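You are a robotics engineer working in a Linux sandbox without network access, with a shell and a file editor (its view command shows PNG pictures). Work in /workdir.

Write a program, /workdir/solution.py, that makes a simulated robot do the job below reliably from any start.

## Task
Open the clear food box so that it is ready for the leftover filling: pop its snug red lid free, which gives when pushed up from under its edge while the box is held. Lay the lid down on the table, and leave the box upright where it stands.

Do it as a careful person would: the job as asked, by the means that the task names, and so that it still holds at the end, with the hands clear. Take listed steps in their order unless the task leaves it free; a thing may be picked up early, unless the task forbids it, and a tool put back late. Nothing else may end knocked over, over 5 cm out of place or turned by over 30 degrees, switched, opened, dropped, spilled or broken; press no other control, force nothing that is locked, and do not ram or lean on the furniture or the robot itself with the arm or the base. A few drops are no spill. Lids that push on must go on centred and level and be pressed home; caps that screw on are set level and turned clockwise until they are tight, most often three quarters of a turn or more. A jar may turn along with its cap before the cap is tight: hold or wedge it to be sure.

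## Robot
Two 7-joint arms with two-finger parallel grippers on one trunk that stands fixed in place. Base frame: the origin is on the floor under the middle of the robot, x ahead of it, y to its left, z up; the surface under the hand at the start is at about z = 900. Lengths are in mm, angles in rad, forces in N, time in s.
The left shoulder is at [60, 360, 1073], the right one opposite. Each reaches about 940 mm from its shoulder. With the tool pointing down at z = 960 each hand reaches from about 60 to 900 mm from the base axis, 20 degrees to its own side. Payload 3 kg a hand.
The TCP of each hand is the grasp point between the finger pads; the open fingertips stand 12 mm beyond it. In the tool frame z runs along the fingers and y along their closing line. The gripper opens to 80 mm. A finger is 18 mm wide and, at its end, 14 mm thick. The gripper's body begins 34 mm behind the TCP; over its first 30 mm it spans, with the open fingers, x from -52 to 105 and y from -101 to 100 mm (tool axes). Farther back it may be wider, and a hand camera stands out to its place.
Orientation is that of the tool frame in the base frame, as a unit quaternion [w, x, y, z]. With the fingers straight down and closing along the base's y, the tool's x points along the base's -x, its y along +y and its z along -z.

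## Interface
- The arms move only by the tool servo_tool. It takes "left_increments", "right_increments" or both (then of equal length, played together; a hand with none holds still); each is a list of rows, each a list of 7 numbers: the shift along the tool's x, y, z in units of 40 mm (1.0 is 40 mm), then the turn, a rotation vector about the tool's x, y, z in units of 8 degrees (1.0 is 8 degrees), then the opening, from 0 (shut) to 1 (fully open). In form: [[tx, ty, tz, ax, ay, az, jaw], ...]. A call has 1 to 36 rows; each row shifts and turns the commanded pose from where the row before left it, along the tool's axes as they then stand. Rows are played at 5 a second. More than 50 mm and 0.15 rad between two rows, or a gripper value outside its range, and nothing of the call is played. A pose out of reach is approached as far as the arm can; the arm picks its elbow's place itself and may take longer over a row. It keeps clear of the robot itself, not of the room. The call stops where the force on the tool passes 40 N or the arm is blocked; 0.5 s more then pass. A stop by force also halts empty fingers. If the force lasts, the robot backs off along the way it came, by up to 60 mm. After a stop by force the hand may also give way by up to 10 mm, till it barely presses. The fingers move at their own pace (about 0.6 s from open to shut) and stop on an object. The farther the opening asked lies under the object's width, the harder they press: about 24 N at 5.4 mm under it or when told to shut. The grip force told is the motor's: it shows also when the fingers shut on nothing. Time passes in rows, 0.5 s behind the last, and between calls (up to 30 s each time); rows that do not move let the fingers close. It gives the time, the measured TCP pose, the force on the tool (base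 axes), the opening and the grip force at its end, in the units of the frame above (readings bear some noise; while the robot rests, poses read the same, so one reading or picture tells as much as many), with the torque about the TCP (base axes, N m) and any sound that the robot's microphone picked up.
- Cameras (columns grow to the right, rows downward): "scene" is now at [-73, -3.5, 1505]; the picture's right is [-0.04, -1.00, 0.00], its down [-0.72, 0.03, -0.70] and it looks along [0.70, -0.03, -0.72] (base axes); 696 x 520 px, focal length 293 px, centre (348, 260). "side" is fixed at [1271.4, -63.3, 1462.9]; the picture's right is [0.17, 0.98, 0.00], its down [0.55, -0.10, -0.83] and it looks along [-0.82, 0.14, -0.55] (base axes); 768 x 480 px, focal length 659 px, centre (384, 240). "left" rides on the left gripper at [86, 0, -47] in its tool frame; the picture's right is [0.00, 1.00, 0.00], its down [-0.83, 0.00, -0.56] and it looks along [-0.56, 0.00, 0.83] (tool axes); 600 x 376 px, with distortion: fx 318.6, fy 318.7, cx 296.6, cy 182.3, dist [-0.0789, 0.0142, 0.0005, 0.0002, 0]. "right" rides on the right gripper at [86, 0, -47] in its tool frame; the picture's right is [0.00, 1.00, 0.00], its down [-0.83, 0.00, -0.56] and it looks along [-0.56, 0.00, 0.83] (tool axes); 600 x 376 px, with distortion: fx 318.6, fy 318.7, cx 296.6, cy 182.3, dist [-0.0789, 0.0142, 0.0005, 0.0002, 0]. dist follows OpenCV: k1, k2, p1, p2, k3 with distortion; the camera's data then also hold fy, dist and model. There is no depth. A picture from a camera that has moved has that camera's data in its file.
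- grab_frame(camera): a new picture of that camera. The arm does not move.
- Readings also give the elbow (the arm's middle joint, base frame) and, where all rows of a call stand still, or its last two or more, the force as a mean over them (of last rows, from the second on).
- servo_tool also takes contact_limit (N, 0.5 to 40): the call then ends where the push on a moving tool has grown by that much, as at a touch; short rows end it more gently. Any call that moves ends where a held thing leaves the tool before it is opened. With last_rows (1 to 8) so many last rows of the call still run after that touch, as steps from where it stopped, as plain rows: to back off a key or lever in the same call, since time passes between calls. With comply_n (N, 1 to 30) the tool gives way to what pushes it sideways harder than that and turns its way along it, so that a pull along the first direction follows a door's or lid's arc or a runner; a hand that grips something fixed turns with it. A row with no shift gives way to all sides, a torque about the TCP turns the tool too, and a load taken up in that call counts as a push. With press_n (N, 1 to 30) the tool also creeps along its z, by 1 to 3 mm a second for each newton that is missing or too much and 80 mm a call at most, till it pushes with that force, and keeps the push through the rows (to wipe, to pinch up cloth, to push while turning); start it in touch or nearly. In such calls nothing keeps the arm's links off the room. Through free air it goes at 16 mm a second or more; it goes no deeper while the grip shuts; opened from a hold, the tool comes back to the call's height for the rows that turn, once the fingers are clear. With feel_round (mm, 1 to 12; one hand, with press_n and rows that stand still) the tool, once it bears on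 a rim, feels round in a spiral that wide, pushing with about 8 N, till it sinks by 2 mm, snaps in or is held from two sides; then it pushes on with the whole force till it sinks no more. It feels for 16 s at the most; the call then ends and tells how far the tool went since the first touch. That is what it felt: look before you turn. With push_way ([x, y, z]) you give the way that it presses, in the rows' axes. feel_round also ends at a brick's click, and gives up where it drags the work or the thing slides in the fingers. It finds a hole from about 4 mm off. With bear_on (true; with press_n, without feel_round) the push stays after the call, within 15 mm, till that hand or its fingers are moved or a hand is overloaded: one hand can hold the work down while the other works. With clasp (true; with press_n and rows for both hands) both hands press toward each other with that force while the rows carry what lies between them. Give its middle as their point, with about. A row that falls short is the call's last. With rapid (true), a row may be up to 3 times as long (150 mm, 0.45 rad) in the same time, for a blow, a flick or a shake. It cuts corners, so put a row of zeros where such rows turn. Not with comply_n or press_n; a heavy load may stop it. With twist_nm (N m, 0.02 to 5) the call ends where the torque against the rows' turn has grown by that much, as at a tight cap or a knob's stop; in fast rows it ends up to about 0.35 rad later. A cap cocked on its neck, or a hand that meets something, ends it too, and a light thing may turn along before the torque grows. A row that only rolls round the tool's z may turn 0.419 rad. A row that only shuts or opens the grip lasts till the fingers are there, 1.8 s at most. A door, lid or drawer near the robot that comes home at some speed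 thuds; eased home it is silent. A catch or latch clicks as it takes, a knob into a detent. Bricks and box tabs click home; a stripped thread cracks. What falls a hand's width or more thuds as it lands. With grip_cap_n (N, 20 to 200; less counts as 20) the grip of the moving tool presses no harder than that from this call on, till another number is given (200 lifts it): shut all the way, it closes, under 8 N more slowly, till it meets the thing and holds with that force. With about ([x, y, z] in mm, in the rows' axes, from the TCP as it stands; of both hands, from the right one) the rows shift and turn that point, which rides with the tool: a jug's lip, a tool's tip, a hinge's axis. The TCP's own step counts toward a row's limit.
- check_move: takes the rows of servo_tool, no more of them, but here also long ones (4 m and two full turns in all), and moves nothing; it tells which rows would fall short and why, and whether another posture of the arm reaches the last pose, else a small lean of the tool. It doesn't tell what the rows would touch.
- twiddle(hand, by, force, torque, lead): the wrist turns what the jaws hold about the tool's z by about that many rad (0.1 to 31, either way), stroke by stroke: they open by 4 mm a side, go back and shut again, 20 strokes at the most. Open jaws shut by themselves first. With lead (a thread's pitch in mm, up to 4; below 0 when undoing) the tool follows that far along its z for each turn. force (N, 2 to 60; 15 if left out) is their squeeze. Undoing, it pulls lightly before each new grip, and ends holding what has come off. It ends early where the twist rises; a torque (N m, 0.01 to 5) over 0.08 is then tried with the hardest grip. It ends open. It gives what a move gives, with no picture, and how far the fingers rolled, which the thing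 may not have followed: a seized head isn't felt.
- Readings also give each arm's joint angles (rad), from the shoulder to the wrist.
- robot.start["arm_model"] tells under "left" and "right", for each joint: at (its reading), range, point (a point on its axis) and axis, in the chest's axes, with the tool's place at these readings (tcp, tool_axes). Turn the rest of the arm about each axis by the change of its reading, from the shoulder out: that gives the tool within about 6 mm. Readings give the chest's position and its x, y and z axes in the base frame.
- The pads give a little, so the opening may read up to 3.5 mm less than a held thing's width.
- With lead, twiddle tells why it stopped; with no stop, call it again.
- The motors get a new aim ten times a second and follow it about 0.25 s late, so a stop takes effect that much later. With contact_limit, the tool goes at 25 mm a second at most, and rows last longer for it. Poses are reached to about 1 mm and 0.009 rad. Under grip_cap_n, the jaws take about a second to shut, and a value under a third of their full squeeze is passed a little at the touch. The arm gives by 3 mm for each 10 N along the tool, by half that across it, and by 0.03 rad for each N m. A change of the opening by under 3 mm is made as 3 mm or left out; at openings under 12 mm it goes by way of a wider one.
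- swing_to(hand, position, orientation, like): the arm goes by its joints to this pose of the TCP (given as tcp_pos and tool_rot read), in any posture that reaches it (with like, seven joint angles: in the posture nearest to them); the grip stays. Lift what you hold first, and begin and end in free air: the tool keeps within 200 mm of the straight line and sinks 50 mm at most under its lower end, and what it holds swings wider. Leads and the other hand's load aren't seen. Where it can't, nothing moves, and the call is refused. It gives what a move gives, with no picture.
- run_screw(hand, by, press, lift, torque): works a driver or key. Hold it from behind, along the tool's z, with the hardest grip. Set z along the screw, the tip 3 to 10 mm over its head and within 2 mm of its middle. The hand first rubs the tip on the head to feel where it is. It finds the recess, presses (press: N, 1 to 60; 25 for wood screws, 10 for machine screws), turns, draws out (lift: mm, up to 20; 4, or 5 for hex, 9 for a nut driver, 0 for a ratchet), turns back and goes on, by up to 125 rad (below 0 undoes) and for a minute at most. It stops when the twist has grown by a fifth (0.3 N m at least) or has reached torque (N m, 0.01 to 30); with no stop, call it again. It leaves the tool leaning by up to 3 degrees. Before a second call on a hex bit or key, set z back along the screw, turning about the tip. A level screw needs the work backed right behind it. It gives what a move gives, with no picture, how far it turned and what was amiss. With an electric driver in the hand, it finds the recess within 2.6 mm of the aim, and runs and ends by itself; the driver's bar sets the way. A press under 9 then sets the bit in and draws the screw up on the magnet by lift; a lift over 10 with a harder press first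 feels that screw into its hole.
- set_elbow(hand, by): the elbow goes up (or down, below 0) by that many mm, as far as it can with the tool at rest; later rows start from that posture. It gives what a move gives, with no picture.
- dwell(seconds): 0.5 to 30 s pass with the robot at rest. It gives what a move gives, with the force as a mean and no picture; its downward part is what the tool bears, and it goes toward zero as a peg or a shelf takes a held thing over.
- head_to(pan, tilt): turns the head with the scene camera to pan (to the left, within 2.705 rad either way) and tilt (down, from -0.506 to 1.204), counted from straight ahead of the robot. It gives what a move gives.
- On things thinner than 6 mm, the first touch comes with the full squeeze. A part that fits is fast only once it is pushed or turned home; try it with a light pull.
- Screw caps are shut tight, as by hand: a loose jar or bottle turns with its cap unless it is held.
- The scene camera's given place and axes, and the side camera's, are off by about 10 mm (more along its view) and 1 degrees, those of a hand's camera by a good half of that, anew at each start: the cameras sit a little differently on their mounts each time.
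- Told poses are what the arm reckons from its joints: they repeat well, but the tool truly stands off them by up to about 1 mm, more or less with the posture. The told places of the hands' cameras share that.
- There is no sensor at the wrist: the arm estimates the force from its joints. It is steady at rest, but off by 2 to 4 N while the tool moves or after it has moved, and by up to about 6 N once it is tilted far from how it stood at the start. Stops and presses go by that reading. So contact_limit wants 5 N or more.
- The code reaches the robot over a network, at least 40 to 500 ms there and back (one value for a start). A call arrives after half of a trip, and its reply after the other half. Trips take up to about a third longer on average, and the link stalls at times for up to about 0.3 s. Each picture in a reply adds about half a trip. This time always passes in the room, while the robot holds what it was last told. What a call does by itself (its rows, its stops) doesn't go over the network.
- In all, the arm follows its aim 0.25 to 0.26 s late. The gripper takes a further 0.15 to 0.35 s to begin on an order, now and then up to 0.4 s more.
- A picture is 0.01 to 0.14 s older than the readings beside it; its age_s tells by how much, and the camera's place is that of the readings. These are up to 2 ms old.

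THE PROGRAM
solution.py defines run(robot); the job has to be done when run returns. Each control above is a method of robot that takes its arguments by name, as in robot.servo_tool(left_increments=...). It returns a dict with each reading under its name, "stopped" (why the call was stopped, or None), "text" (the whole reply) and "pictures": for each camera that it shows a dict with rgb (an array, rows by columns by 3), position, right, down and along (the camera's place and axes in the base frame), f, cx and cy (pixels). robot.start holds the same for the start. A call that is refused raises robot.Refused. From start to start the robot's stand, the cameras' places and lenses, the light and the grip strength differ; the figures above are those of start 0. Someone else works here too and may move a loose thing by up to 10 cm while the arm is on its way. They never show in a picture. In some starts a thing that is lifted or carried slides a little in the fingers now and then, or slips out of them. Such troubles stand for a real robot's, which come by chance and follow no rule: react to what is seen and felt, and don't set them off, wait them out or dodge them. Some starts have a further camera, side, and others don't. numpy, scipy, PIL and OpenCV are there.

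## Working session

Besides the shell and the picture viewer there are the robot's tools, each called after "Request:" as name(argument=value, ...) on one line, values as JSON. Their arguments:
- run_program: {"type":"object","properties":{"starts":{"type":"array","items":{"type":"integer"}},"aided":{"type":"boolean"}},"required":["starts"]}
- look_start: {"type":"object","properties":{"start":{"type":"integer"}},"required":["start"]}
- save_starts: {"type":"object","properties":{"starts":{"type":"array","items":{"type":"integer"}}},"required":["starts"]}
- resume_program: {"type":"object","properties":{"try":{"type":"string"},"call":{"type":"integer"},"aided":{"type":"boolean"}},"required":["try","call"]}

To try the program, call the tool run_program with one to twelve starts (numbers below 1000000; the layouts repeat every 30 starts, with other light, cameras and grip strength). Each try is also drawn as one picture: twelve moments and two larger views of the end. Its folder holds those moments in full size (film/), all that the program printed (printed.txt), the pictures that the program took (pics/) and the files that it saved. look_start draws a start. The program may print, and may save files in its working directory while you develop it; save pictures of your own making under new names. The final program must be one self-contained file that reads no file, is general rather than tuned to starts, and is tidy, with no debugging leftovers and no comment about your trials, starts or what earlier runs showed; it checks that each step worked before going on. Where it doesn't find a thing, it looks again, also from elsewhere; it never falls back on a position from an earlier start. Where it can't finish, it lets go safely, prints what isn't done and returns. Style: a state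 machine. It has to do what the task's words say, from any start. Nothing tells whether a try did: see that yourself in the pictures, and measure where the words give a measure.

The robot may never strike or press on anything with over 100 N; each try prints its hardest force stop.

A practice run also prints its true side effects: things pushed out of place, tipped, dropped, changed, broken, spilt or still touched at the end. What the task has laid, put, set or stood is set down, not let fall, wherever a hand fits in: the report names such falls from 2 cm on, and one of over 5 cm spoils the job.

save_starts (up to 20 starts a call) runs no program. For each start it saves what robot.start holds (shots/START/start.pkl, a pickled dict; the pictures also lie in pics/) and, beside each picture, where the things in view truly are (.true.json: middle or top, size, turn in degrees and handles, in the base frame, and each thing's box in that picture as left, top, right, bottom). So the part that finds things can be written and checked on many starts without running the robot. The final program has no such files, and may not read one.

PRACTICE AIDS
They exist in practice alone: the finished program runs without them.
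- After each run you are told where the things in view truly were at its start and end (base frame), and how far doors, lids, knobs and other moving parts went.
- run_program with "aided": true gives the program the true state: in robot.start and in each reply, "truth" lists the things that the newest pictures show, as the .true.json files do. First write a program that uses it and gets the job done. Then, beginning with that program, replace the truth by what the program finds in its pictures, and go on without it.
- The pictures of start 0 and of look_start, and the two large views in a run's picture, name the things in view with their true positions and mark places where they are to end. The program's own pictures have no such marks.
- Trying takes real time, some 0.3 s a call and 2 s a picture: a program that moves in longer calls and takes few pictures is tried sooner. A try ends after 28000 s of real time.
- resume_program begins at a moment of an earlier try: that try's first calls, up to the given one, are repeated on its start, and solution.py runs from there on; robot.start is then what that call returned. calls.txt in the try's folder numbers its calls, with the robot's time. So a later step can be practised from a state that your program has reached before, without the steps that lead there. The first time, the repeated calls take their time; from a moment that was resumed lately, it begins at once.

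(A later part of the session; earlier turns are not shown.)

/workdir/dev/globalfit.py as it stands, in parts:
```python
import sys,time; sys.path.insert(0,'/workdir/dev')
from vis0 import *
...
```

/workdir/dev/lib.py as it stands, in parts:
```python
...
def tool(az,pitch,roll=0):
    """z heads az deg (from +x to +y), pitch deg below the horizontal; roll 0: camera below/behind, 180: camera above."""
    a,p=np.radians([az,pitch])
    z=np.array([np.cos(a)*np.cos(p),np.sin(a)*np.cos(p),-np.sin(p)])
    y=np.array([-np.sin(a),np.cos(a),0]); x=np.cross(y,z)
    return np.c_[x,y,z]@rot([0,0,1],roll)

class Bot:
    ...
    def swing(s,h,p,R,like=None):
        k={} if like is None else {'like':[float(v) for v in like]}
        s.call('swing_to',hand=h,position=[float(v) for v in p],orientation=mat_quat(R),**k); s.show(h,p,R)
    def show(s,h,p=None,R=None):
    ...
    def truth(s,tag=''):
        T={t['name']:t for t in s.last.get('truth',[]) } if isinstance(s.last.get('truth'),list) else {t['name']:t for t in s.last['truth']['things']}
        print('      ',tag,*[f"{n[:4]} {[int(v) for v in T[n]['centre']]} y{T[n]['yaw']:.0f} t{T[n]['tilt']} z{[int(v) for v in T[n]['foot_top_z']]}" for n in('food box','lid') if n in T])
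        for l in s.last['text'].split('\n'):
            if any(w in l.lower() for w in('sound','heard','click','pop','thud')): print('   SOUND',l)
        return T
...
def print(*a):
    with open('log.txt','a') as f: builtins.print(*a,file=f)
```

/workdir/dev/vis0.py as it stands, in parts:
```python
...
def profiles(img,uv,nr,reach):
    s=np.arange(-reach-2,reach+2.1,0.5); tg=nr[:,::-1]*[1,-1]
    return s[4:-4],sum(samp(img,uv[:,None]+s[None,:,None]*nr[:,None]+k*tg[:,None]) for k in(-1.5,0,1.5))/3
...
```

View /tmp/a.png

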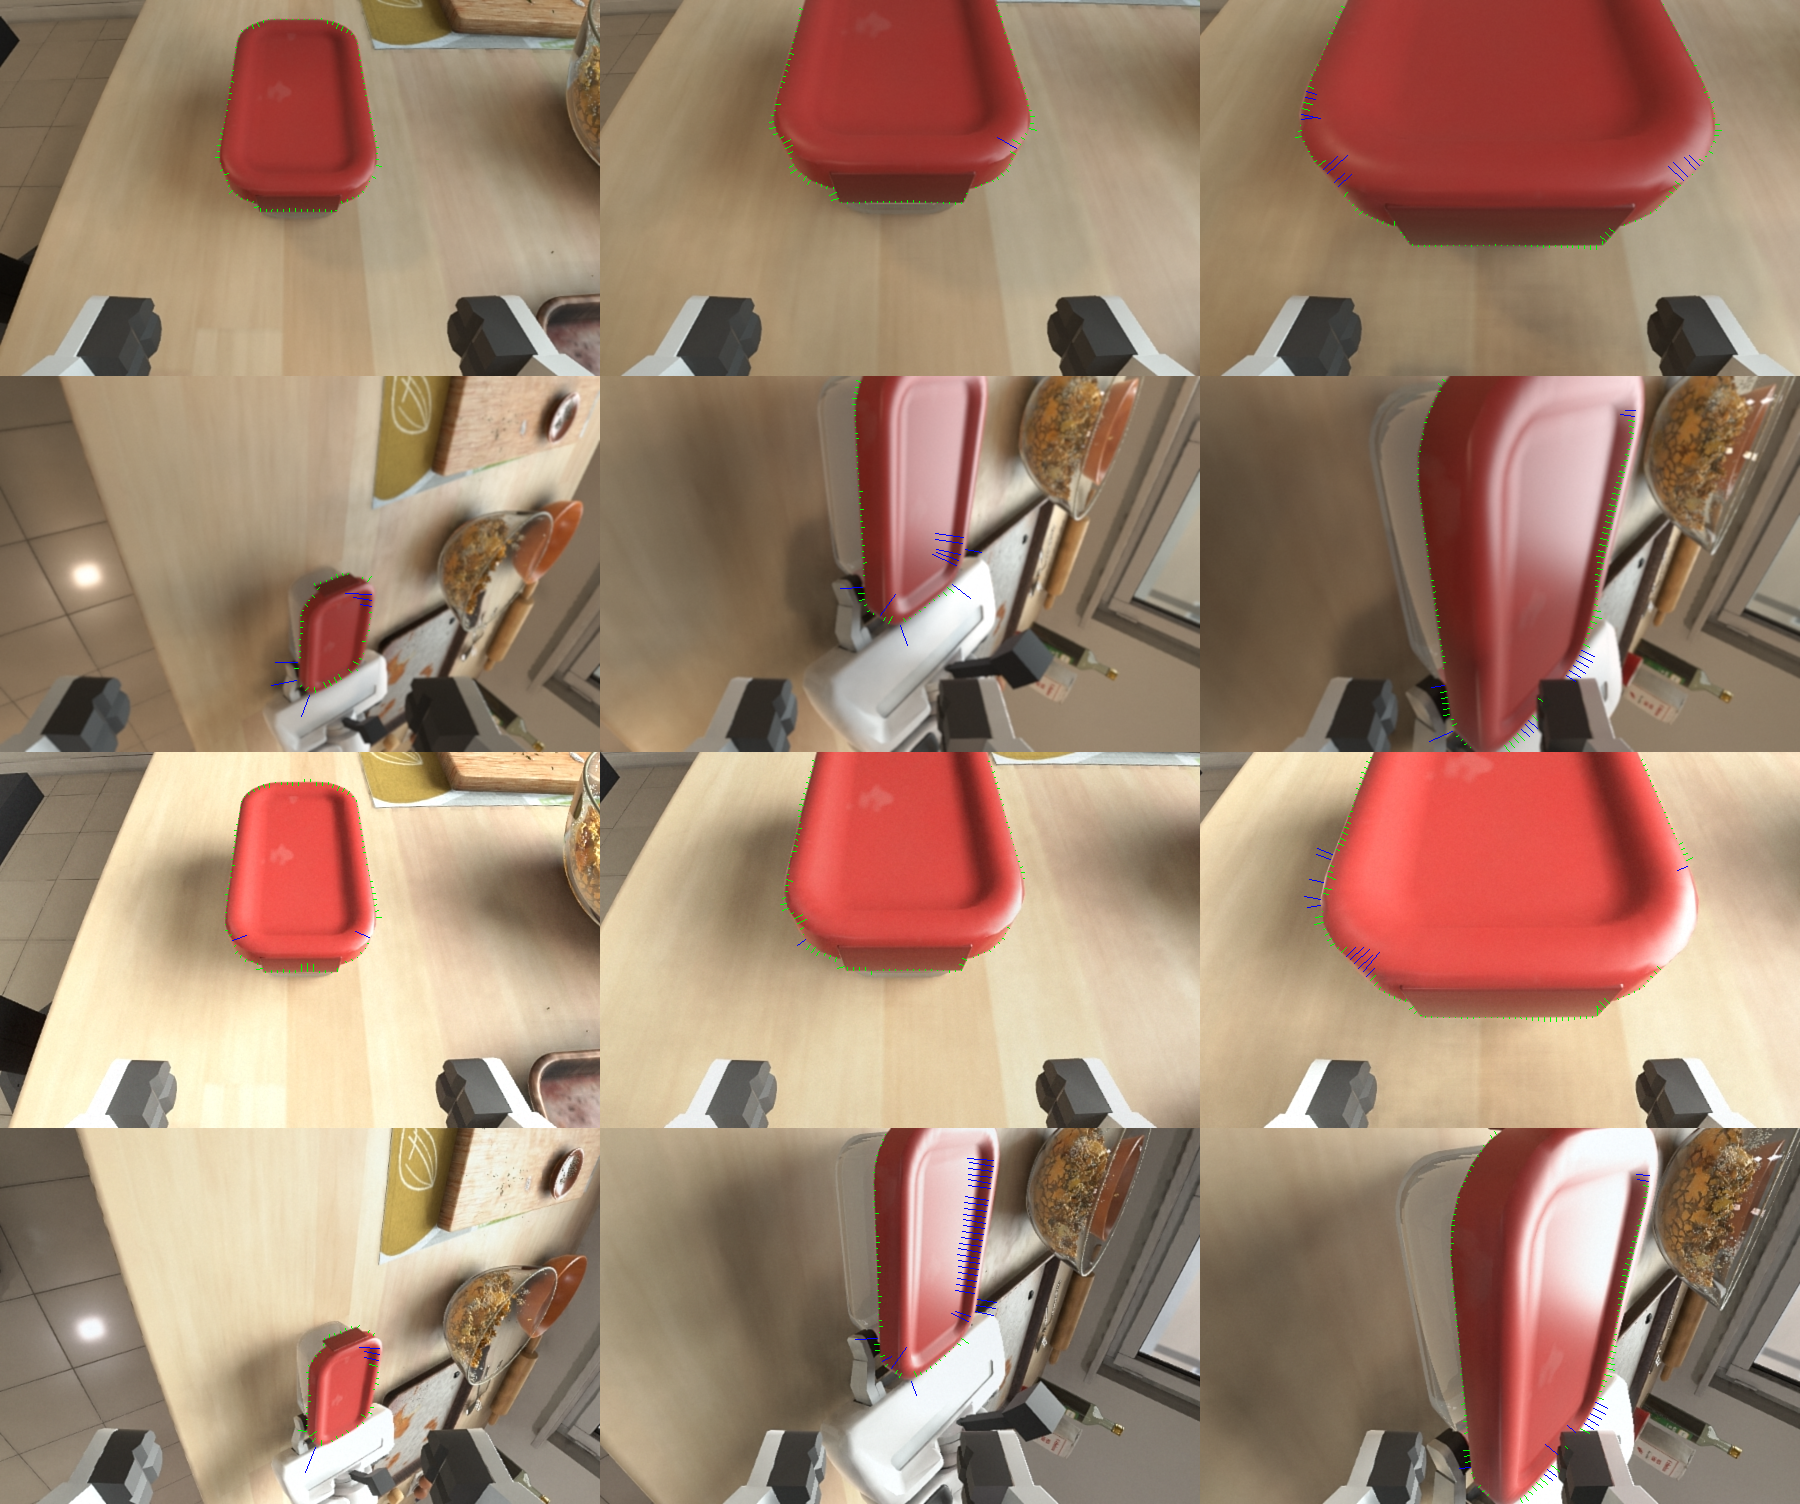

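```bash
mkdir -p /workdir/dev/src; cd /workdir; cat > dev/src/a_vision.py <<'E'
"""Open the clear food box: one hand holds the box, the other pops the red lid
from under its edge and lays it on a free patch of the table.

Lengths are in mm. Poses are 4 x 4 matrices. The lid's frame lies in the middle
of its skirt's lower edge: x across the lid, y along it, z up. The box's frame
lies on the table under that of the closed lid.
"""
import cv2
import numpy as np
from scipy.spatial.transform import Rotation

# The things.
ROUGH_TABLE_Z = 900.0
LID_HALF = np.array([48.4, 85.3])
LID_CORNER = 29.8
LID_PROFILE = [(0.0, 0.0), (-0.2, 14.3), (2.0, 16.0), (6.0, 16.6)]  # (inset, height)
LID_TOP = 16.6
LID_SEAT = 51.3  # the closed lid's lower edge over the table
LID_RIM = 11.5
FLAP = [(-24.3, 24.3), (83.6, 85.6), (-9.1, 11.7)]
BOX_HALF = np.array([45.0, 81.0])
BOX_CORNER = 26.0
BOX_TOP = 61.0

# The fingers as their hand's camera sees them, in the tool frame.
PAD_SIDE = 8.9
PAD_THICKNESS = 9.43
PAD_TIP = 9.4


# ------------------------------------------------------------------ geometry

def frame(position=(0, 0, 0), rotation=np.eye(3)):
    pose = np.eye(4)
    pose[:3, :3], pose[:3, 3] = rotation, position
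    return pose


def turn(vector):
    return cv2.Rodrigues(np.asarray(vector, float))[0]


def spin(axis, degrees):
    return turn(np.eye(3)['xyz'.index(axis)] * np.radians(degrees))


def nudge(six):
    return frame(six[:3], turn(six[3:]))


def carry(pose, points):
    return np.asarray(points, float) @ pose[:3, :3].T + pose[:3, 3]


def inverse(pose):
    return frame(-pose[:3, :3].T @ pose[:3, 3], pose[:3, :3].T)


def gap(a, b):
    """Distance (mm) and angle (degrees) between two poses."""
    step = inverse(a) @ b
    return np.linalg.norm(step[:3, 3]), np.degrees(Rotation.from_matrix(step[:3, :3]).magnitude())


def tilt_of(pose):
    return np.degrees(np.arccos(min(1.0, abs(pose[2, 2]))))


def heading_of(pose):
    return np.degrees(np.arctan2(-pose[0, 1], pose[1, 1]))


def aim(heading, pitch, roll):
    """Tool axes: z heads and dips as given; with roll 180 the camera is on top."""
    return spin('z', heading) @ spin('y', 90 + pitch) @ spin('z', roll)


def ring(half, corner, inset, height):
    arc = np.radians(np.linspace(0, 90, 7))
    quarter = half - corner + (corner - inset) * np.c_[np.cos(arc), np.sin(arc)]
    side = np.vstack([quarter, quarter[::-1] * [-1, 1]])
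    return np.c_[np.vstack([side, -side]), np.full(4 * len(arc), height)]


def block(xs, ys, zs):
    return np.array([[x, y, z] for x in xs for y in ys for z in zs], float)


LID_PARTS = [np.vstack([ring(LID_HALF, LID_CORNER, *level) for level in LID_PROFILE]),
             block(*FLAP), block(*FLAP) * [1, -1, 1]]
LID_POINTS = np.vstack(LID_PARTS)


# ------------------------------------------------------------------ pictures

def told_camera(picture):
    return frame(picture['position'], np.c_[picture['right'], picture['down'], picture['along']])


def project(picture, points):
    """Pixels of points given in the camera's frame."""
    depth = np.maximum(points[..., 2], 5.0)
    x, y = points[..., 0] / depth, points[..., 1] / depth
    k1, k2, p1, p2, k3 = picture.get('dist', (0, 0, 0, 0, 0))
    r2 = x * x + y * y
    gain = 1 + r2 * (k1 + r2 * (k2 + r2 * k3))
    u = x * gain + 2 * p1 * x * y + p2 * (r2 + 2 * x * x)
    v = y * gain + 2 * p2 * x * y + p1 * (r2 + 2 * y * y)
    return np.stack([picture['cx'] + picture['f'] * u,
                     picture['cy'] + picture.get('fy', picture['f']) * v], -1)


def onto_level(picture, camera, pixels, height):
    """Where the rays through these pixels meet a level plane (x, y)."""
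    matrix = np.array([[picture['f'], 0, picture['cx']],
                       [0, picture.get('fy', picture['f']), picture['cy']], [0, 0, 1.0]])
    flat = cv2.undistortPoints(np.asarray(pixels, float).reshape(-1, 1, 2), matrix,
                               np.array(picture.get('dist', (0, 0, 0, 0, 0)), float))[:, 0]
    rays = np.c_[flat, np.ones(len(flat))] @ camera[:3, :3].T
    return camera[:2, 3] + rays[:, :2] * ((camera[2, 3] - height) / np.maximum(-rays[:, 2:], 1e-3))


def inside(picture, pixels, margin=5):
    height, width = picture['rgb'].shape[:2]
    return (pixels >= margin).all(-1) & (pixels <= [width - 1 - margin, height - 1 - margin]).all(-1)


def sample(image, pixels):
    pixels = pixels.astype(np.float32)
    return cv2.remap(image, pixels[..., 0], pixels[..., 1], cv2.INTER_LINEAR,
                     borderMode=cv2.BORDER_REPLICATE)


def redness(rgb):
    """Near 0 for wood, grey and white under warm or cool light; over 0.5 for the lid."""
    return (rgb[..., 0] - 2 * rgb[..., 1] + rgb[..., 2]) / (rgb[..., 0] + 20)


def red_patches(picture):
    """Convex outlines of the patches that have a deep red core, the largest first."""
    red = cv2.GaussianBlur(redness(picture['rgb'].astype(np.float32)), (0, 0), 0.8)
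    count, labels, stats, _ = cv2.connectedComponentsWithStats((red > 0.27).astype(np.uint8))
    outlines = []
    for label in 1 + np.argsort(-stats[1:, cv2.CC_STAT_AREA])[:12]:
        patch = labels == label
        if patch.sum() >= 25 and np.percentile(red[patch], 90) > 0.38:
            outlines.append(cv2.convexHull(cv2.findNonZero(patch.astype(np.uint8)))[:, 0])
    return outlines


def lying_lid(picture, camera, outline, height):
    """A level lid with its lower edge at this height under an outline, and its misfit in size."""
    ground = onto_level(picture, camera, outline, height + LID_TOP / 2).astype(np.float32)
    middle, size, angle = cv2.minAreaRect(ground)
    heading = (angle + (90 if size[0] > size[1] else 0) + 90) % 180 - 90
    misfit = np.abs(np.log((np.sort(size) + 1) / (2 * LID_HALF + [10, 0]))).sum()
    return frame([*middle, height], spin('z', heading)), misfit


def across(image, pixels, normals, reach):
    """The image along each normal, in half pixels, 2 pixels past the reach."""
    offsets = np.arange(-reach - 2, reach + 2.1, 0.5)
    lines = pixels[:, None] + offsets[:, None] * normals[:, None]
    tangents = (normals[:, ::-1] * [1, -1])[:, None]
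    return sum(sample(image, lines + k * tangents) for k in (-1.5, 0, 1.5)) / 3


def rise(profiles):
    return profiles[:, 6:-2] - profiles[:, 2:-6]


def peak(scores, reach):
    """Index, offset in pixels and height of each row's peak; height 0 where it has none."""
    rows = np.arange(len(scores))
    best = np.clip(scores.argmax(1), 1, scores.shape[1] - 2)
    a, b, c = (scores[rows, best + k] for k in (-1, 0, 1))
    real = (b >= a) & (b >= c)
    offsets = 0.5 * best - reach + real * 0.25 * (a - c) / np.minimum(a - 2 * b + c, -1e-6)
    return best, offsets, b * real


def lid_outline(picture, lid_in_camera, spacing=6):
    """Points on the lid's silhouette: in the lid, in the picture, their normals and trust."""
    parts = [carry(lid_in_camera, part) for part in LID_PARTS]
    flats = [(p[:, :2] / np.maximum(p[:, 2:], 5) * picture['f']).astype(np.float32) for p in parts]
    hulls = [cv2.convexHull(flat, returnPoints=False)[:, 0] for flat in flats]
    points, ways = [], []
    for index, (part, flat, hull) in enumerate(zip(parts, flats, hulls)):
        after = np.roll(hull, -1)
        lengths = np.clip(np.linalg.norm(flat[after] - flat[hull], axis=1), 1e-6, 900)
        ends = np.cumsum(lengths)
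        stations = np.arange(spacing / 2, ends[-1], spacing)
        edge = np.searchsorted(ends, stations)
        a, b = part[hull[edge]], part[after[edge]]
        share = (1 - (ends[edge] - stations) / lengths[edge])[:, None]
        za, zb = np.maximum(a[:, 2:], 5), np.maximum(b[:, 2:], 5)
        spots = a + (b - a) * share * za / (share * za + (1 - share) * zb)
        seen = spots[:, :2] / np.maximum(spots[:, 2:], 5) * picture['f']
        free = (np.abs(seen) < 1.4 * picture['f']).all(1)
        for other in range(len(parts)):
            if other != index:
                cover = flats[other][hulls[other]]
                free &= np.array([cv2.pointPolygonTest(cover, (float(x), float(y)), True) < -2
                                  for x, y in seen], bool)
        points.append(spots[free])
        ways.append((b - a)[free])
    points, ways = np.vstack(points), np.vstack(ways)
    pixels = project(picture, points)
    tangents = project(picture, points + 0.01 * ways) - pixels
    normals = tangents[:, ::-1] * [1, -1] / (np.linalg.norm(tangents, axis=1)[:, None] + 1e-12)
    # Where the view grazes the lid's glossy top, glare blurs the silhouette.
    outward = np.cross(ways, points)
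    upward = outward @ lid_in_camera[:3, 2] / (np.linalg.norm(outward, axis=1) + 1e-12)
    trust = np.where(upward > 0.55, 0.25, 1.0)
    keep = inside(picture, pixels)
    return carry(inverse(lid_in_camera), points[keep]), pixels[keep], normals[keep], trust[keep]


def finger_marks(opening):
    """Points on the dark pads' outer and far edges, with the way out of the pad at each."""
    points, ways = [], []
    for side in (-1, 1):
        for z in np.linspace(-7, 6, 12):
            points.append([PAD_SIDE, side * (opening / 2 + PAD_THICKNESS), z])
            ways.append([0, side, 0])
        for y in np.linspace(2.5, 7, 8):
            points.append([PAD_SIDE, side * (opening / 2 + y), PAD_TIP])
            ways.append([0, 0, 1])
    return np.array(points), np.array(ways, float)


def finger_outline(picture, opening, mount):
    points, ways = finger_marks(opening)
    pixels, out, along = (project(picture, carry(inverse(mount), points + shift))
                          for shift in (0, ways, np.cross([1, 0, 0], ways)))
    normals = (along - pixels)[:, ::-1] * [1, -1]
    normals *= (np.sign(((out - pixels) * normals).sum(1)) / np.linalg.norm(normals, axis=1))[:, None]
    return points, pixels, normals


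class Edges:
    """Edges found in one picture, each matched to a point of a model."""

    def __init__(self, picture, points, pixels, normals, offsets, found, trust=1.0):
        self.picture, self.sought = picture, len(points)
        self.points, self.normals = points[found], normals[found]
        self.pixels = (pixels + offsets[:, None] * normals)[found]
        self.trust = (trust * np.ones(len(points)))[found]

    def misses(self, model_in_camera):
        seen = project(self.picture, carry(model_in_camera, self.points))
        return ((seen - self.pixels) * self.normals).sum(1) * self.trust


class View:
    """A picture of a hand's camera, with the tool's pose and opening."""

    def __init__(self, picture, tool, opening):
        self.picture, self.tool, self.opening = picture, tool, opening
        self.rgb = picture['rgb'].astype(np.float32)
        self.grey = self.rgb.mean(2)

    def finger_edges(self, mount, reach):
        points, pixels, normals = finger_outline(self.picture, self.opening, mount)
        _, offsets, steps = peak(rise(across(self.grey, pixels, normals, reach)), reach)
        return Edges(self.picture, points, pixels, normals, offsets,
                     (steps > 8) & inside(self.picture, pixels))

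    def lid_edges(self, lid_in_camera, reach, mask=None):
        """The lid's edges, in the colours or else roughly in a mask."""
        points, pixels, normals, trust = lid_outline(self.picture, lid_in_camera)
        if not len(points):
            return Edges(self.picture, points, pixels, normals, np.zeros(0), np.zeros(0, bool))
        if mask is not None:
            _, offsets, steps = peak(-rise(across(mask, pixels, normals, reach)), reach)
            return Edges(self.picture, points, pixels, normals, offsets, steps > 0.3)
        colours = across(self.rgb, pixels, normals, reach)
        best, offsets, steps = peak(np.linalg.norm(rise(colours), axis=2), reach)
        red, rows = redness(colours), np.arange(len(points))
        within, without = red[rows, best], red[rows, best + 8]
        found = (steps > 10) & (within - without > 0.08) & (without < 0.3)
        return Edges(self.picture, points, pixels, normals, offsets, found, trust)


def robust_step(misses, guess, spread, tolerance):
    """Gauss-Newton steps that discount misses over the tolerance; the unknowns' prior is 0 +- spread."""
    for _ in range(2):
        now = misses(guess)
        slopes = np.stack([(misses(guess + 1e-3 * step) - now) * 1e3 for step in np.diag(spread)], 1)
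        weighted = slopes.T / (1 + (now / tolerance) ** 2) / max(1.0, tolerance) ** 2
        guess = guess - spread * np.linalg.solve(weighted @ slopes + np.eye(len(guess)),
                                                 weighted @ now + guess / spread)
    return guess


class Eye:
    """A hand's camera. It finds its own place on the hand from the fingers, then measures the lid."""

    MOUNT_SPREAD = np.array([7, 7, 9, 0.01, 0.01, 0.01])
    LEVEL = np.array([50, 50, 50, 0.001, 0.001, 0.5])
    LOOSE = np.array([50, 50, 50, 0.3, 0.3, 0.5])
    SHIFTS = np.stack(np.meshgrid(np.arange(-18, 18.1, 0.9), np.arange(-20, 20.1, 0.9),
                                  np.arange(-27, 27.1, 1.5)), -1).reshape(-1, 3)

    def __init__(self, view):
        self.told = inverse(view.tool) @ told_camera(view.picture)
        self.told[:3, :3] = Rotation.from_matrix(self.told[:3, :3]).as_matrix()
        self.votes = np.zeros(len(self.SHIFTS))
        self.finger_views, self.fingers = [], []
        self.error = np.zeros(6)
        self.lid_views, self.lid = [], None
        self.calibrate(view)

    @property
    def mount(self):
        return self.told @ nudge(self.error)

    def camera(self, view):
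        return view.tool @ self.mount

    def calibrate(self, view):
        """Adds a picture of the fingers and finds the mount that suits all such pictures."""
        self.finger_views.append(view)
        points, _, normals = finger_outline(view.picture, view.opening, self.told)
        points = carry(inverse(self.told), points)
        shade = cv2.GaussianBlur(np.log(view.grey + 10), (0, 0), 1.2)
        votes = []
        for shifts in np.array_split(self.SHIFTS, 6):
            pixels = project(view.picture, points - shifts[:, None])
            steps = sample(shade, pixels + 3 * normals) - sample(shade, pixels - 3 * normals)
            votes.append((np.clip(steps, -0.5, 0.7) * inside(view.picture, pixels)).sum(1))
        self.votes += np.concatenate(votes)
        self.error = np.r_[self.SHIFTS[self.votes.argmax()], 0, 0, 0]
        for reach, tolerance in ((5, 2), (3, 1), (2, 0.6)):
            self.fingers = [v.finger_edges(self.mount, reach) for v in self.finger_views]
            self.error = robust_step(self.finger_misses, self.error, self.MOUNT_SPREAD, tolerance)

    def finger_misses(self, error):
        tool_in_camera = inverse(self.told @ nudge(error))
        return np.concatenate([edges.misses(tool_in_camera) for edges in self.fingers])

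    def is_calibrated(self):
        """Whether both edges of both pads have been seen where the mount puts them."""
        points = np.vstack([edges.points for edges in self.fingers])
        points = points[np.abs(self.finger_misses(self.error)) < 1]
        kinds = 2 * (points[:, 1] > 0) + (points[:, 2] == PAD_TIP)
        return np.bincount(kinds, minlength=4).min() >= 5

    def match(self, view, guess, outline, spread):
        """Fits the lid to one red patch. Returns its pose and the share of its silhouette that agrees."""
        mask = np.zeros(view.grey.shape, np.float32)
        mask = cv2.GaussianBlur(cv2.fillConvexPoly(mask, outline, 1.0), (0, 0), 1.0)
        start, change = inverse(self.camera(view)) @ guess, np.zeros(6)
        for reach, tolerance, source in ((50, 15, mask), (30, 8, mask), (15, 4, mask), (8, 2, mask),
                                         (5, 1.5, None), (4, 1, None), (3, 0.7, None)):
            edges = view.lid_edges(start @ nudge(change), reach, source)
            if len(edges.points) < 12:
                return guess, 0.0
            change = robust_step(lambda x: edges.misses(start @ nudge(x)), change, spread, tolerance)
        agreeing = (np.abs(edges.misses(start @ nudge(change))) < 1.2).sum()
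        return guess @ nudge(change), agreeing / max(edges.sought, 30)

    def find(self, view, guesses, heights=(), loose=False):
        """The lid's pose from guesses, or from red patches taken to lie at these heights; or None."""
        spread = self.LOOSE if loose else self.LEVEL
        best, best_share = None, 0.45
        for outline in red_patches(view.picture)[:2]:
            if cv2.contourArea(outline) < 1200:
                break
            starts = list(guesses) + [lying_lid(view.picture, self.camera(view), outline, height)[0]
                                      for height in heights]
            if loose:
                starts += [start @ frame(rotation=spin(axis, angle)) for start in starts[-1:]
                           for axis, angle in (('y', -35), ('y', 35), ('x', -20), ('x', 20))]
            for start in starts:
                lid, share = self.match(view, start, outline, spread)
                if share > best_share:
                    best, best_share = lid, share
                if best_share > (0.85 if loose else 0.65):
                    return best
        return best

    def refine(self, view, lid, loose=False):
        """Fits mount and lid together, with the earlier pictures if the lid has not moved since."""
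        if self.lid is None or not np.less(gap(self.lid, lid), (6, 3)).all():
            self.lid_views = []
        views = self.lid_views = [view] + self.lid_views[:3]
        if not loose:
            lid = frame(lid[:3, 3], spin('z', heading_of(lid)))
        spread = np.r_[self.MOUNT_SPREAD, self.LOOSE if loose else self.LEVEL,
                       np.full(3 * (len(views) - 1), 0.4)]

        def lids_in_camera(x):
            slack = np.r_[0, 0, 0, x[12:]].reshape(-1, 3)
            return [inverse(frame(s) @ v.tool @ self.told @ nudge(x[:6])) @ lid @ nudge(x[6:12])
                    for v, s in zip(views, slack)]

        def misses(x):
            return np.concatenate([self.finger_misses(x[:6])]
                                  + [e.misses(pose) for e, pose in zip(edges, lids_in_camera(x))])

        unknown = np.r_[self.error, np.zeros(len(spread) - 6)]
        for reach, tolerance in ((6, 2), (4, 1), (3, 0.6), (3, 0.6)):
            edges = [v.lid_edges(pose, reach) for v, pose in zip(views, lids_in_camera(unknown))]
            unknown = robust_step(misses, unknown, spread, tolerance)
        self.error, self.lid = unknown[:6], lid @ nudge(unknown[6:12])
        return self.lid
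E
cat > dev/off.py <<'E'
import sys,time,pickle,glob; sys.path.insert(0,'/workdir/dev/src')
from a_vision import *
np.set_printoptions(suppress=True,linewidth=200,precision=2)
def tp(r,h):
    w,x,y,z=r[h+'_tool_rot']; return frame(r[h+'_tcp_pos'],Rotation.from_quat([x,y,z,w]).as_matrix())
def load(pref='013'):
    return {f.split('/')[-2]:{d['tag']:d for d in pickle.load(open(f,'rb'))} for f in sorted(glob.glob(f'/workdir/runs/{pref}_*/data.pkl'))}
def view(d): h=d['cam']; return View(d['pic'],tp(d['after'],h),d['after'][h+'_opening'])
def start(k): return pickle.load(open(f"/workdir/shots/{k.split('start')[1]}/start.pkl",'rb'))
def eye(k,h): s=start(k); return Eye(View(s['pictures'][h],tp(s,h),s[h+'_opening']))
def truth(d,name='lid'): return [t for t in d['read']['truth'] if t['name']==name]
E
cat > /tmp/m.py <<'E'
import sys; sys.path.insert(0,'/workdir/dev')
from off import *
D=load(); S={}
for k in D:
    c=np.array([*truth(D[k]['scene'],'food box')[0]['centre'][:2],951.3]); line=k[9:]+' '
    for h,tags in(('right',('H170','H140','H110')),('left',('survey','P110','P25','P0'))):
        e=eye(k,h); lid=None
        for t in tags:
            t0=time.time(); v=view(D[k][t]); e.calibrate(v)
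            l=e.find(v,[] if lid is None else [lid],[951])
            if l is None: line+=t+' NONE '; continue
            lid=e.refine(v,l); d=lid[:3,3]-c
            A=carry(lid,[-49,5,0])-c-[-49,5,0]
            if h=='left': d=np.r_[A@[.731,0,-.682],A[1],A@[.682,0,.731]]
            S.setdefault(t,[]).append([*d,heading_of(lid),time.time()-t0,e.is_calibrated()])
            if t in('H110','P110','P25','P0'): line+=f'{t} {d} {heading_of(lid):.1f} | '
    print(line)
for t in S: print(t,np.mean(S[t],0),np.std(S[t],0))
E
python /tmp/m.py; python -c "
import sys; sys.path.insert(0,'/workdir/dev'); sys.path.insert(0,'/workdir/dev/src')
import lib,a_vision as a,numpy as np
print([np.abs(lib.tool(*x)-a.aim(*x)).max() for x in((0,43,90),(90,26,180),(20,90,0))])"
```

```text
19 H110 [-0.09  0.11 -0.13] -0.0 | P110 [ 1.99 -0.06 -1.16] -0.2 | P25 [ 1.68  0.06 -1.14] -0.1 | P0 [ 0.98  0.35 -0.95] -0.0 | 
22 H110 [-0.01 -1.31  0.02] 0.1 | P110 [ 3.14 -0.47 -0.41] 0.4 | P25 [ 1.09 -0.68 -0.12] 0.2 | P0 [ 0.67 -0.44 -0.02] 0.2 | 
23 H110 [ 0.04 -0.21  1.19] -0.1 | P110 [ 0.05 -0.   -0.46] 0.1 | P25 [-0.18 -0.1  -0.15] 0.2 | P0 [-0.23 -0.04 -0.45] 0.2 | 
24 H110 [0.09 0.03 1.15] -0.0 | P110 [ 1.25 -0.14 -0.29] 0.2 | P25 [ 1.34 -0.45 -0.86] 0.1 | P0 [-0.03 -0.41 -0.45] 0.4 | 
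25 H110 [ 0.23 -0.04  0.79] -0.0 | P110 [ 0.39 -0.68 -0.33] 0.1 | P25 [ 0.2  -0.56 -0.22] 0.1 | P0 [-0.03 -0.7  -0.02] 0.2 | 
26 H110 [ 0.24 -0.31  0.22] -0.1 | P110 [-0.19 -0.48 -1.23] 0.1 | P25 [-0.74  0.2  -1.07] 0.2 | P0 [-0.68  0.05 -1.06] 0.2 | 
3 H110 [ 0.   -0.37  0.39] -0.1 | P110 [ 4.63 -0.08 -0.39] 0.3 | P25 [ 1.26 -0.64 -0.1 ] 0.0 | P0 [ 1.82 -0.93 -0.7 ] -0.0 | 
4 H110 [ 0.2  -0.07  0.54] 0.0 | P110 [ 1.03 -0.91 -0.88] 0.0 | P25 [ 0.66 -1.44 -1.01] 0.1 | P0 [ 0.36 -1.11 -0.7 ] 0.2 | 
5 H110 [ 0.16 -0.52 -0.47] 0.0 | P110 [0.56 0.84 0.59] -0.2 | P25 [-0.01  0.63  0.37] -0.3 | P0 [-0.83  0.8   0.71] -0.1 | 
6 H110 [ 0.12 -0.48  0.49] -0.0 | P110 [ 1.55  0.25 -0.9 ] -0.2 | P25 [ 0.38 -0.28 -0.58] -0.2 | P0 [-0.3  -0.08 -0.66] -0.1 | 
7 H110 [ 0.18 -0.31  0.83] -0.1 | P110 [ 0.2  -0.57 -0.31] 0.2 | P25 [ 0.25 -0.47 -0.31] 0.2 | P0 [-0.12 -0.97 -0.3 ] 0.2 | 
8 H110 [-0.05 -0.81  0.51] -0.1 | P110 [ 1.54 -0.31 -0.77] 0.1 | P25 [-0.38 -0.51 -0.58] 0.3 | P0 [ 0.35 -0.54 -0.83] 0.3 | 
H170 [0.09 0.16 0.89 0.01 0.32 1.  ] [0.43 0.41 0.77 0.15 0.04 0.  ]
H140 [ 0.08 -0.22  0.46 -0.    0.36  1.  ] [0.23 0.31 0.66 0.08 0.04 0.  ]
H110 [ 0.09 -0.36  0.46 -0.03  0.4   1.  ] [0.11 0.38 0.48 0.06 0.05 0.  ]
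survey [-0.05 -0.36 -0.87 -0.02  0.33  1.  ] [1.26 0.92 1.51 0.43 0.03 0.  ]
P110 [ 1.35 -0.22 -0.54  0.07  0.35  1.  ] [1.34 0.44 0.47 0.2  0.04 0.  ]
P25 [ 0.46 -0.35 -0.48  0.07  0.4   1.  ] [0.72 0.5  0.45 0.18 0.05 0.  ]
P0 [ 0.16 -0.34 -0.45  0.14  0.45  1.  ] [0.71 0.55 0.47 0.14 0.07 0.  ]
[np.float64(1.6081226496766364e-16), np.float64(1.1102230246251565e-16), np.float64(6.123233995736766e-17)]
```

```bash
cd /workdir; for t in 0.1 0.02; do sed -i -E "s/trust = np.where\(upward > 0.55, [0-9.]+, 1.0\)/trust = np.where(upward > 0.55, $t, 1.0)/" dev/src/a_vision.py; echo $t; python /tmp/m.py | cut -c1-160; done
```

```text
0.1
19 H110 [-0.1   0.11 -0.15] -0.0 | P110 [ 0.12  0.79 -0.91] -0.1 | P25 [-0.14  0.38 -0.67] -0.1 | P0 [ 0.41  0.54 -0.75] -0.0 | 
22 H110 [-0.04 -1.27 -0.14] 0.1 | P110 [ 0.61 -0.48 -0.29] 0.4 | P25 [ 0.18 -0.51  0.  ] 0.2 | P0 [ 0.62 -0.42 -0.01] 0.3 | 
23 H110 [ 0.05 -0.21  1.2 ] -0.1 | P110 [-0.1  -0.03 -0.45] 0.1 | P25 [-0.27 -0.09 -0.14] 0.2 | P0 [-0.31 -0.03 -0.43] 0.2 | 
24 H110 [0.09 0.03 1.17] -0.0 | P110 [ 0.32 -0.11 -0.2 ] 0.3 | P25 [ 0.79 -0.4  -0.78] 0.2 | P0 [-0.05 -0.4  -0.45] 0.4 | 
25 H110 [ 0.23 -0.04  0.79] -0.0 | P110 [ 0.09 -0.77 -0.31] 0.1 | P25 [ 0.23 -0.57 -0.23] 0.1 | P0 NONE 
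26 H110 [ 0.22 -0.32  0.27] -0.1 | P110 [-0.27 -0.54 -1.23] 0.1 | P25 [-0.84  0.21 -1.05] 0.2 | P0 [-0.74  0.06 -1.04] 0.2 | 
3 H110 [-0.   -0.37  0.39] -0.1 | P110 [ 0.68 -0.37 -0.22] 0.3 | P25 [ 0.57 -0.56 -0.  ] 0.1 | P0 [ 0.86 -0.63 -0.5 ] 0.0 | 
4 H110 [ 0.17 -0.05  0.47] 0.0 | P110 [ 0.23 -0.78 -0.83] 0.0 | P25 [ 0.36 -1.35 -1.  ] 0.1 | P0 [ 0.67 -1.22 -0.76] 0.2 | 
5 H110 [ 0.15 -0.51 -0.52] 0.0 | P110 [-0.39  0.68  0.62] -0.1 | P25 [-0.41  0.7   0.4 ] -0.2 | P0 [-0.76  0.8   0.7 ] -0.1 | 
6 H110 [ 0.11 -0.48  0.5 ] -0.0 | P110 [ 0.2   0.18 -0.9 ] -0.2 | P25 [-0.24 -0.13 -0.53] -0.1 | P0 [-0.41 -0.05 -0.65] -0.1 | 
7 H110 [ 0.18 -0.3   0.82] -0.1 | P110 [ 0.08 -0.64 -0.3 ] 0.3 | P25 [ 0.06 -0.45 -0.3 ] 0.2 | P0 [-0.07 -0.98 -0.31] 0.1 | 
8 H110 [-0.06 -0.81  0.55] -0.1 | P110 [ 0.5  -0.15 -0.84] 0.2 | P25 [-0.31 -0.53 -0.59] 0.3 | P0 [-0.   -0.44 -0.75] 0.3 | 
H170 [0.09 0.19 0.94 0.01 0.31 1.  ] [0.43 0.46 0.91 0.15 0.01 0.  ]
H140 [ 0.08 -0.22  0.45 -0.    0.33  1.  ] [0.23 0.31 0.68 0.08 0.01 0.  ]
H110 [ 0.08 -0.35  0.45 -0.03  0.36  1.  ] [0.11 0.37 0.5  0.06 0.01 0.  ]
survey [-0.07 -0.5  -0.85 -0.06  0.3   1.  ] [0.89 1.29 1.45 0.44 0.   0.  ]
P110 [ 0.17 -0.18 -0.49  0.11  0.34  1.  ] [0.31 0.5  0.47 0.17 0.01 0.  ]
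P25 [-0.   -0.28 -0.41  0.1   0.37  1.  ] [0.44 0.51 0.42 0.15 0.01 0.  ]
P0 [ 0.02 -0.25 -0.45  0.14  0.4   1.  ] [0.53 0.57 0.45 0.15 0.01 0.  ]
0.02
19 H110 [-0.11  0.11 -0.16] -0.0 | P110 [ 0.21  0.86 -0.92] -0.1 | P25 [-0.03  0.36 -0.7 ] -0.1 | P0 [ 0.16  0.61 -0.65] -0.0 | 
22 H110 NONE P110 [ 0.57 -0.48 -0.3 ] 0.4 | P25 [-0.   -0.48  0.02] 0.3 | P0 [ 0.49 -0.38  0.02] 0.3 | 
23 H110 [ 0.05 -0.21  1.21] -0.1 | P110 [-0.13 -0.03 -0.45] 0.1 | P25 [-0.27 -0.09 -0.13] 0.2 | P0 [-0.3  -0.03 -0.43] 0.2 | 
24 H110 [0.08 0.03 1.17] -0.0 | P110 [ 0.18 -0.12 -0.19] 0.3 | P25 [ 0.63 -0.37 -0.76] 0.2 | P0 [-0.07 -0.4  -0.45] 0.4 | 
25 H110 [ 0.22 -0.04  0.79] -0.0 | P110 [ 0.03 -0.79 -0.31] 0.1 | P25 [ 0.24 -0.57 -0.24] 0.1 | P0 NONE 
26 H110 [ 0.21 -0.33  0.28] -0.1 | P110 [-0.25 -0.54 -1.23] 0.1 | P25 [-0.85  0.2  -1.04] 0.2 | P0 [-0.72  0.06 -1.05] 0.2 | 
3 H110 [-0.   -0.37  0.4 ] -0.1 | P110 [ 0.72 -0.37 -0.23] 0.3 | P25 [ 0.52 -0.55  0.  ] 0.1 | P0 [ 0.61 -0.55 -0.44] 0.1 | 
4 H110 [ 0.16 -0.05  0.46] 0.0 | P110 [ 0.14 -0.79 -0.83] 0.0 | P25 [ 0.13 -1.28 -0.97] 0.1 | P0 [ 0.83 -1.26 -0.79] 0.2 | 
5 H110 [ 0.15 -0.51 -0.54] 0.0 | P110 [-0.52  0.69  0.63] -0.1 | P25 [-0.55  0.74  0.41] -0.2 | P0 NONE 
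6 H110 [ 0.11 -0.48  0.5 ] -0.0 | P110 [ 0.16  0.18 -0.92] -0.2 | P25 [-0.25 -0.13 -0.53] -0.1 | P0 [-0.43 -0.04 -0.64] -0.1 | 
7 H110 [ 0.19 -0.3   0.8 ] -0.1 | P110 [ 0.06 -0.63 -0.3 ] 0.2 | P25 [ 0.03 -0.45 -0.3 ] 0.2 | P0 [-0.03 -0.99 -0.32] 0.1 | 
8 H110 [-0.06 -0.81  0.56] -0.1 | P110 [ 0.32 -0.17 -0.82] 0.2 | P25 [-0.23 -0.54 -0.61] 0.3 | P0 [ 0.06 -0.46 -0.77] 0.3 | 
H170 [0.09 0.19 0.95 0.01 0.31 1.  ] [0.43 0.48 0.95 0.15 0.01 0.  ]
H140 [ 0.08 -0.22  0.45 -0.    0.34  1.  ] [0.23 0.31 0.68 0.08 0.01 0.  ]
H110 [ 0.09 -0.27  0.5  -0.04  0.39  1.  ] [0.11 0.26 0.5  0.05 0.01 0.  ]
survey [-0.17 -0.42 -0.81 -0.01  0.32  1.  ] [0.98 1.4  1.45 0.41 0.01 0.  ]
P110 [ 0.13 -0.18 -0.49  0.11  0.34  1.  ] [0.32 0.52 0.47 0.17 0.01 0.  ]
P25 [-0.05 -0.26 -0.4   0.11  0.38  1.  ] [0.4  0.5  0.42 0.15 0.01 0.  ]
P0 [ 0.06 -0.34 -0.55  0.17  0.41  1.  ] [0.46 0.51 0.28 0.13 0.01 0.  ]
```

```bash
cd /workdir; python - <<'E'
p='dev/src/a_vision.py'; s=open(p).read()
s=s.replace("trust = np.where(upward > 0.55, 0.02, 1.0)","trust = np.where(upward > 0.55, 0.1, 1.0)")
s=s.replace("return ((seen - self.pixels) * self.normals).sum(1) * self.trust","return ((seen - self.pixels) * self.normals).sum(1)")
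s=s.replace("+ [e.misses(pose) for e, pose in zip(edges, lids_in_camera(x))])","+ [e.misses(pose) * e.trust for e, pose in zip(edges, lids_in_camera(x))])")
a=s.index("    def match(self"); b=s.index("    def refine(self")
s=s[:a]+'''    def match(self, view, guess, spread, mask=None):
        """Fits the lid, first to the mask if any. Returns its pose and the share of its edge that agrees."""
        stages = [(8, 3, None), (5, 1.5, None), (3, 0.8, None)]
        if mask is not None:
            stages = [(50, 15, mask), (30, 8, mask), (15, 4, mask), (8, 2, mask)] + stages
        start, change = inverse(self.camera(view)) @ guess, np.zeros(6)
        for reach, tolerance, source in stages:
            edges = view.lid_edges(start @ nudge(change), reach, source)
            if len(edges.points) < 12:
                return guess, 0.0
            change = robust_step(lambda x: edges.misses(start @ nudge(x)), change, spread, tolerance)
        agreeing = (np.abs(edges.misses(start @ nudge(change))) < 1.5).sum()
        return guess @ nudge(change), agreeing / max(edges.sought, 30)

    def starts(self, view, guesses, heights, loose):
        """Poses to start a fit from, each with a mask to draw it near, the likeliest first."""
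        for guess in guesses:
            yield guess, None
        for outline in red_patches(view.picture)[:2]:
            if cv2.contourArea(outline) < 1200:
                return
            mask = cv2.fillConvexPoly(np.zeros(view.grey.shape, np.float32), outline, 1.0)
            mask = cv2.GaussianBlur(mask, (0, 0), 1.0)
            lying = [lying_lid(view.picture, self.camera(view), outline, z)[0] for z in heights]
            leaning = [lid @ frame(rotation=spin(axis, angle)) for lid in lying if loose
                       for axis, angle in (('y', -35), ('y', 35), ('x', -20), ('x', 20))]
            for guess in list(guesses) + lying + leaning:
                yield guess, mask

    def find(self, view, guesses, heights=(), loose=False):
        """The lid's pose from guesses, or from red patches taken to lie at these heights; or None."""
        best, best_share = None, 0.4
        for guess, mask in self.starts(view, guesses, heights, loose):
            lid, share = self.match(view, guess, self.LOOSE if loose else self.LEVEL, mask)
            if share > best_share:
                best, best_share = lid, share
            if best_share > 0.8:
                break
        self.share = best_share
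        return best

'''+s[b:]
s+='''

def plain_table(picture, camera, box, reach=400, cell=4):
    """A map round the box, in its frame, of the cells that show bare table top."""
    axis = np.arange(-reach, reach + 1, cell)
    cells = np.stack(np.meshgrid(axis, axis, [0], indexing='ij'), -1)[:, :, 0]
    points = carry(inverse(camera) @ box, cells)
    pixels = project(picture, points)
    shown = inside(picture, pixels) & (points[..., 2] > 0.6 * np.linalg.norm(points, axis=2))
    logs = np.log(sample(cv2.GaussianBlur(picture['rgb'].astype(np.float32), (0, 0), 1.5), pixels) + 8)
    shade = logs.mean(2)
    tint = np.dstack([logs[..., 0] - logs[..., 2], logs[..., 1] - logs[..., [0, 2]].mean(2)])
    around = shown & (np.linalg.norm(cells, axis=2) < 220)
    odd = np.linalg.norm((tint - np.median(tint[around], 0)) / [0.3, 0.09], axis=2)
    step = np.abs(cv2.GaussianBlur(shade, (0, 0), 0.6) - cv2.GaussianBlur(shade, (0, 0), 2.0))
    return shown, odd, step
'''
open(p,'w').write(s)
E
sed -i 's/e.is_calibrated()\])/e.share])/' /tmp/m.py; python /tmp/m.py | tail -7; python /tmp/m.py | grep -c NONE; cp /tmp/m.py dev/evalfit.py
cat > /tmp/m2.py <<'E'
import sys; sys.path.insert(0,'/workdir/dev')
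from off import *
D=load(); ims=[]
for k in D:
    c=np.array([*truth(D[k]['scene'],'food box')[0]['centre'][:2],900])
    e=eye(k,'left'); v=view(D[k]['survey']); e.calibrate(v)
    shown,odd,step=plain_table(v.picture,e.camera(v),frame(c))
    axis=np.arange(-400,401,4); cells=np.stack(np.meshgrid(axis,axis,[0],indexing='ij'),-1)[:,:,0]
    o=sample(v.rgb,project(v.picture,carry(inverse(e.camera(v))@frame(c),cells)))
    cm=lambda a: cv2.applyColorMap(np.clip(a*128,0,255).astype('u1'),cv2.COLORMAP_JET)[...,::-1]
    ims.append(np.hstack([(a*shown[...,None])[::-1,::-1][50:175,:140] for a in (o,cm(odd),cm(step/0.03))]))
W=np.vstack([np.hstack(ims[i:i+2]) for i in range(0,12,2)]).astype('u1')
cv2.imwrite('/tmp/a.png',cv2.resize(W,None,fx=2,fy=2,interpolation=0)[...,::-1])
E
python /tmp/m2.py
```

```text
H170 [0.09 0.19 0.94 0.01 0.29 0.99] [0.43 0.46 0.91 0.15 0.01 0.02]
H140 [ 0.08 -0.22  0.45 -0.    0.3   0.99] [0.23 0.31 0.68 0.08 0.01 0.02]
H110 [ 0.08 -0.35  0.45 -0.03  0.33  0.95] [0.11 0.37 0.5  0.06 0.02 0.05]
survey [-0.05 -0.48 -0.86 -0.01  0.28  0.86] [0.89 1.27 1.5  0.42 0.01 0.04]
P110 [ 0.19 -0.1  -0.5   0.11  0.31  0.75] [0.51 0.67 0.45 0.21 0.02 0.06]
P25 [ 0.05 -0.26 -0.41  0.14  0.35  0.7 ] [0.52 0.51 0.42 0.19 0.01 0.04]
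P0 [ 0.03 -0.3  -0.42  0.19  0.38  0.69] [0.51 0.55 0.44 0.15 0.01 0.06]
0
```

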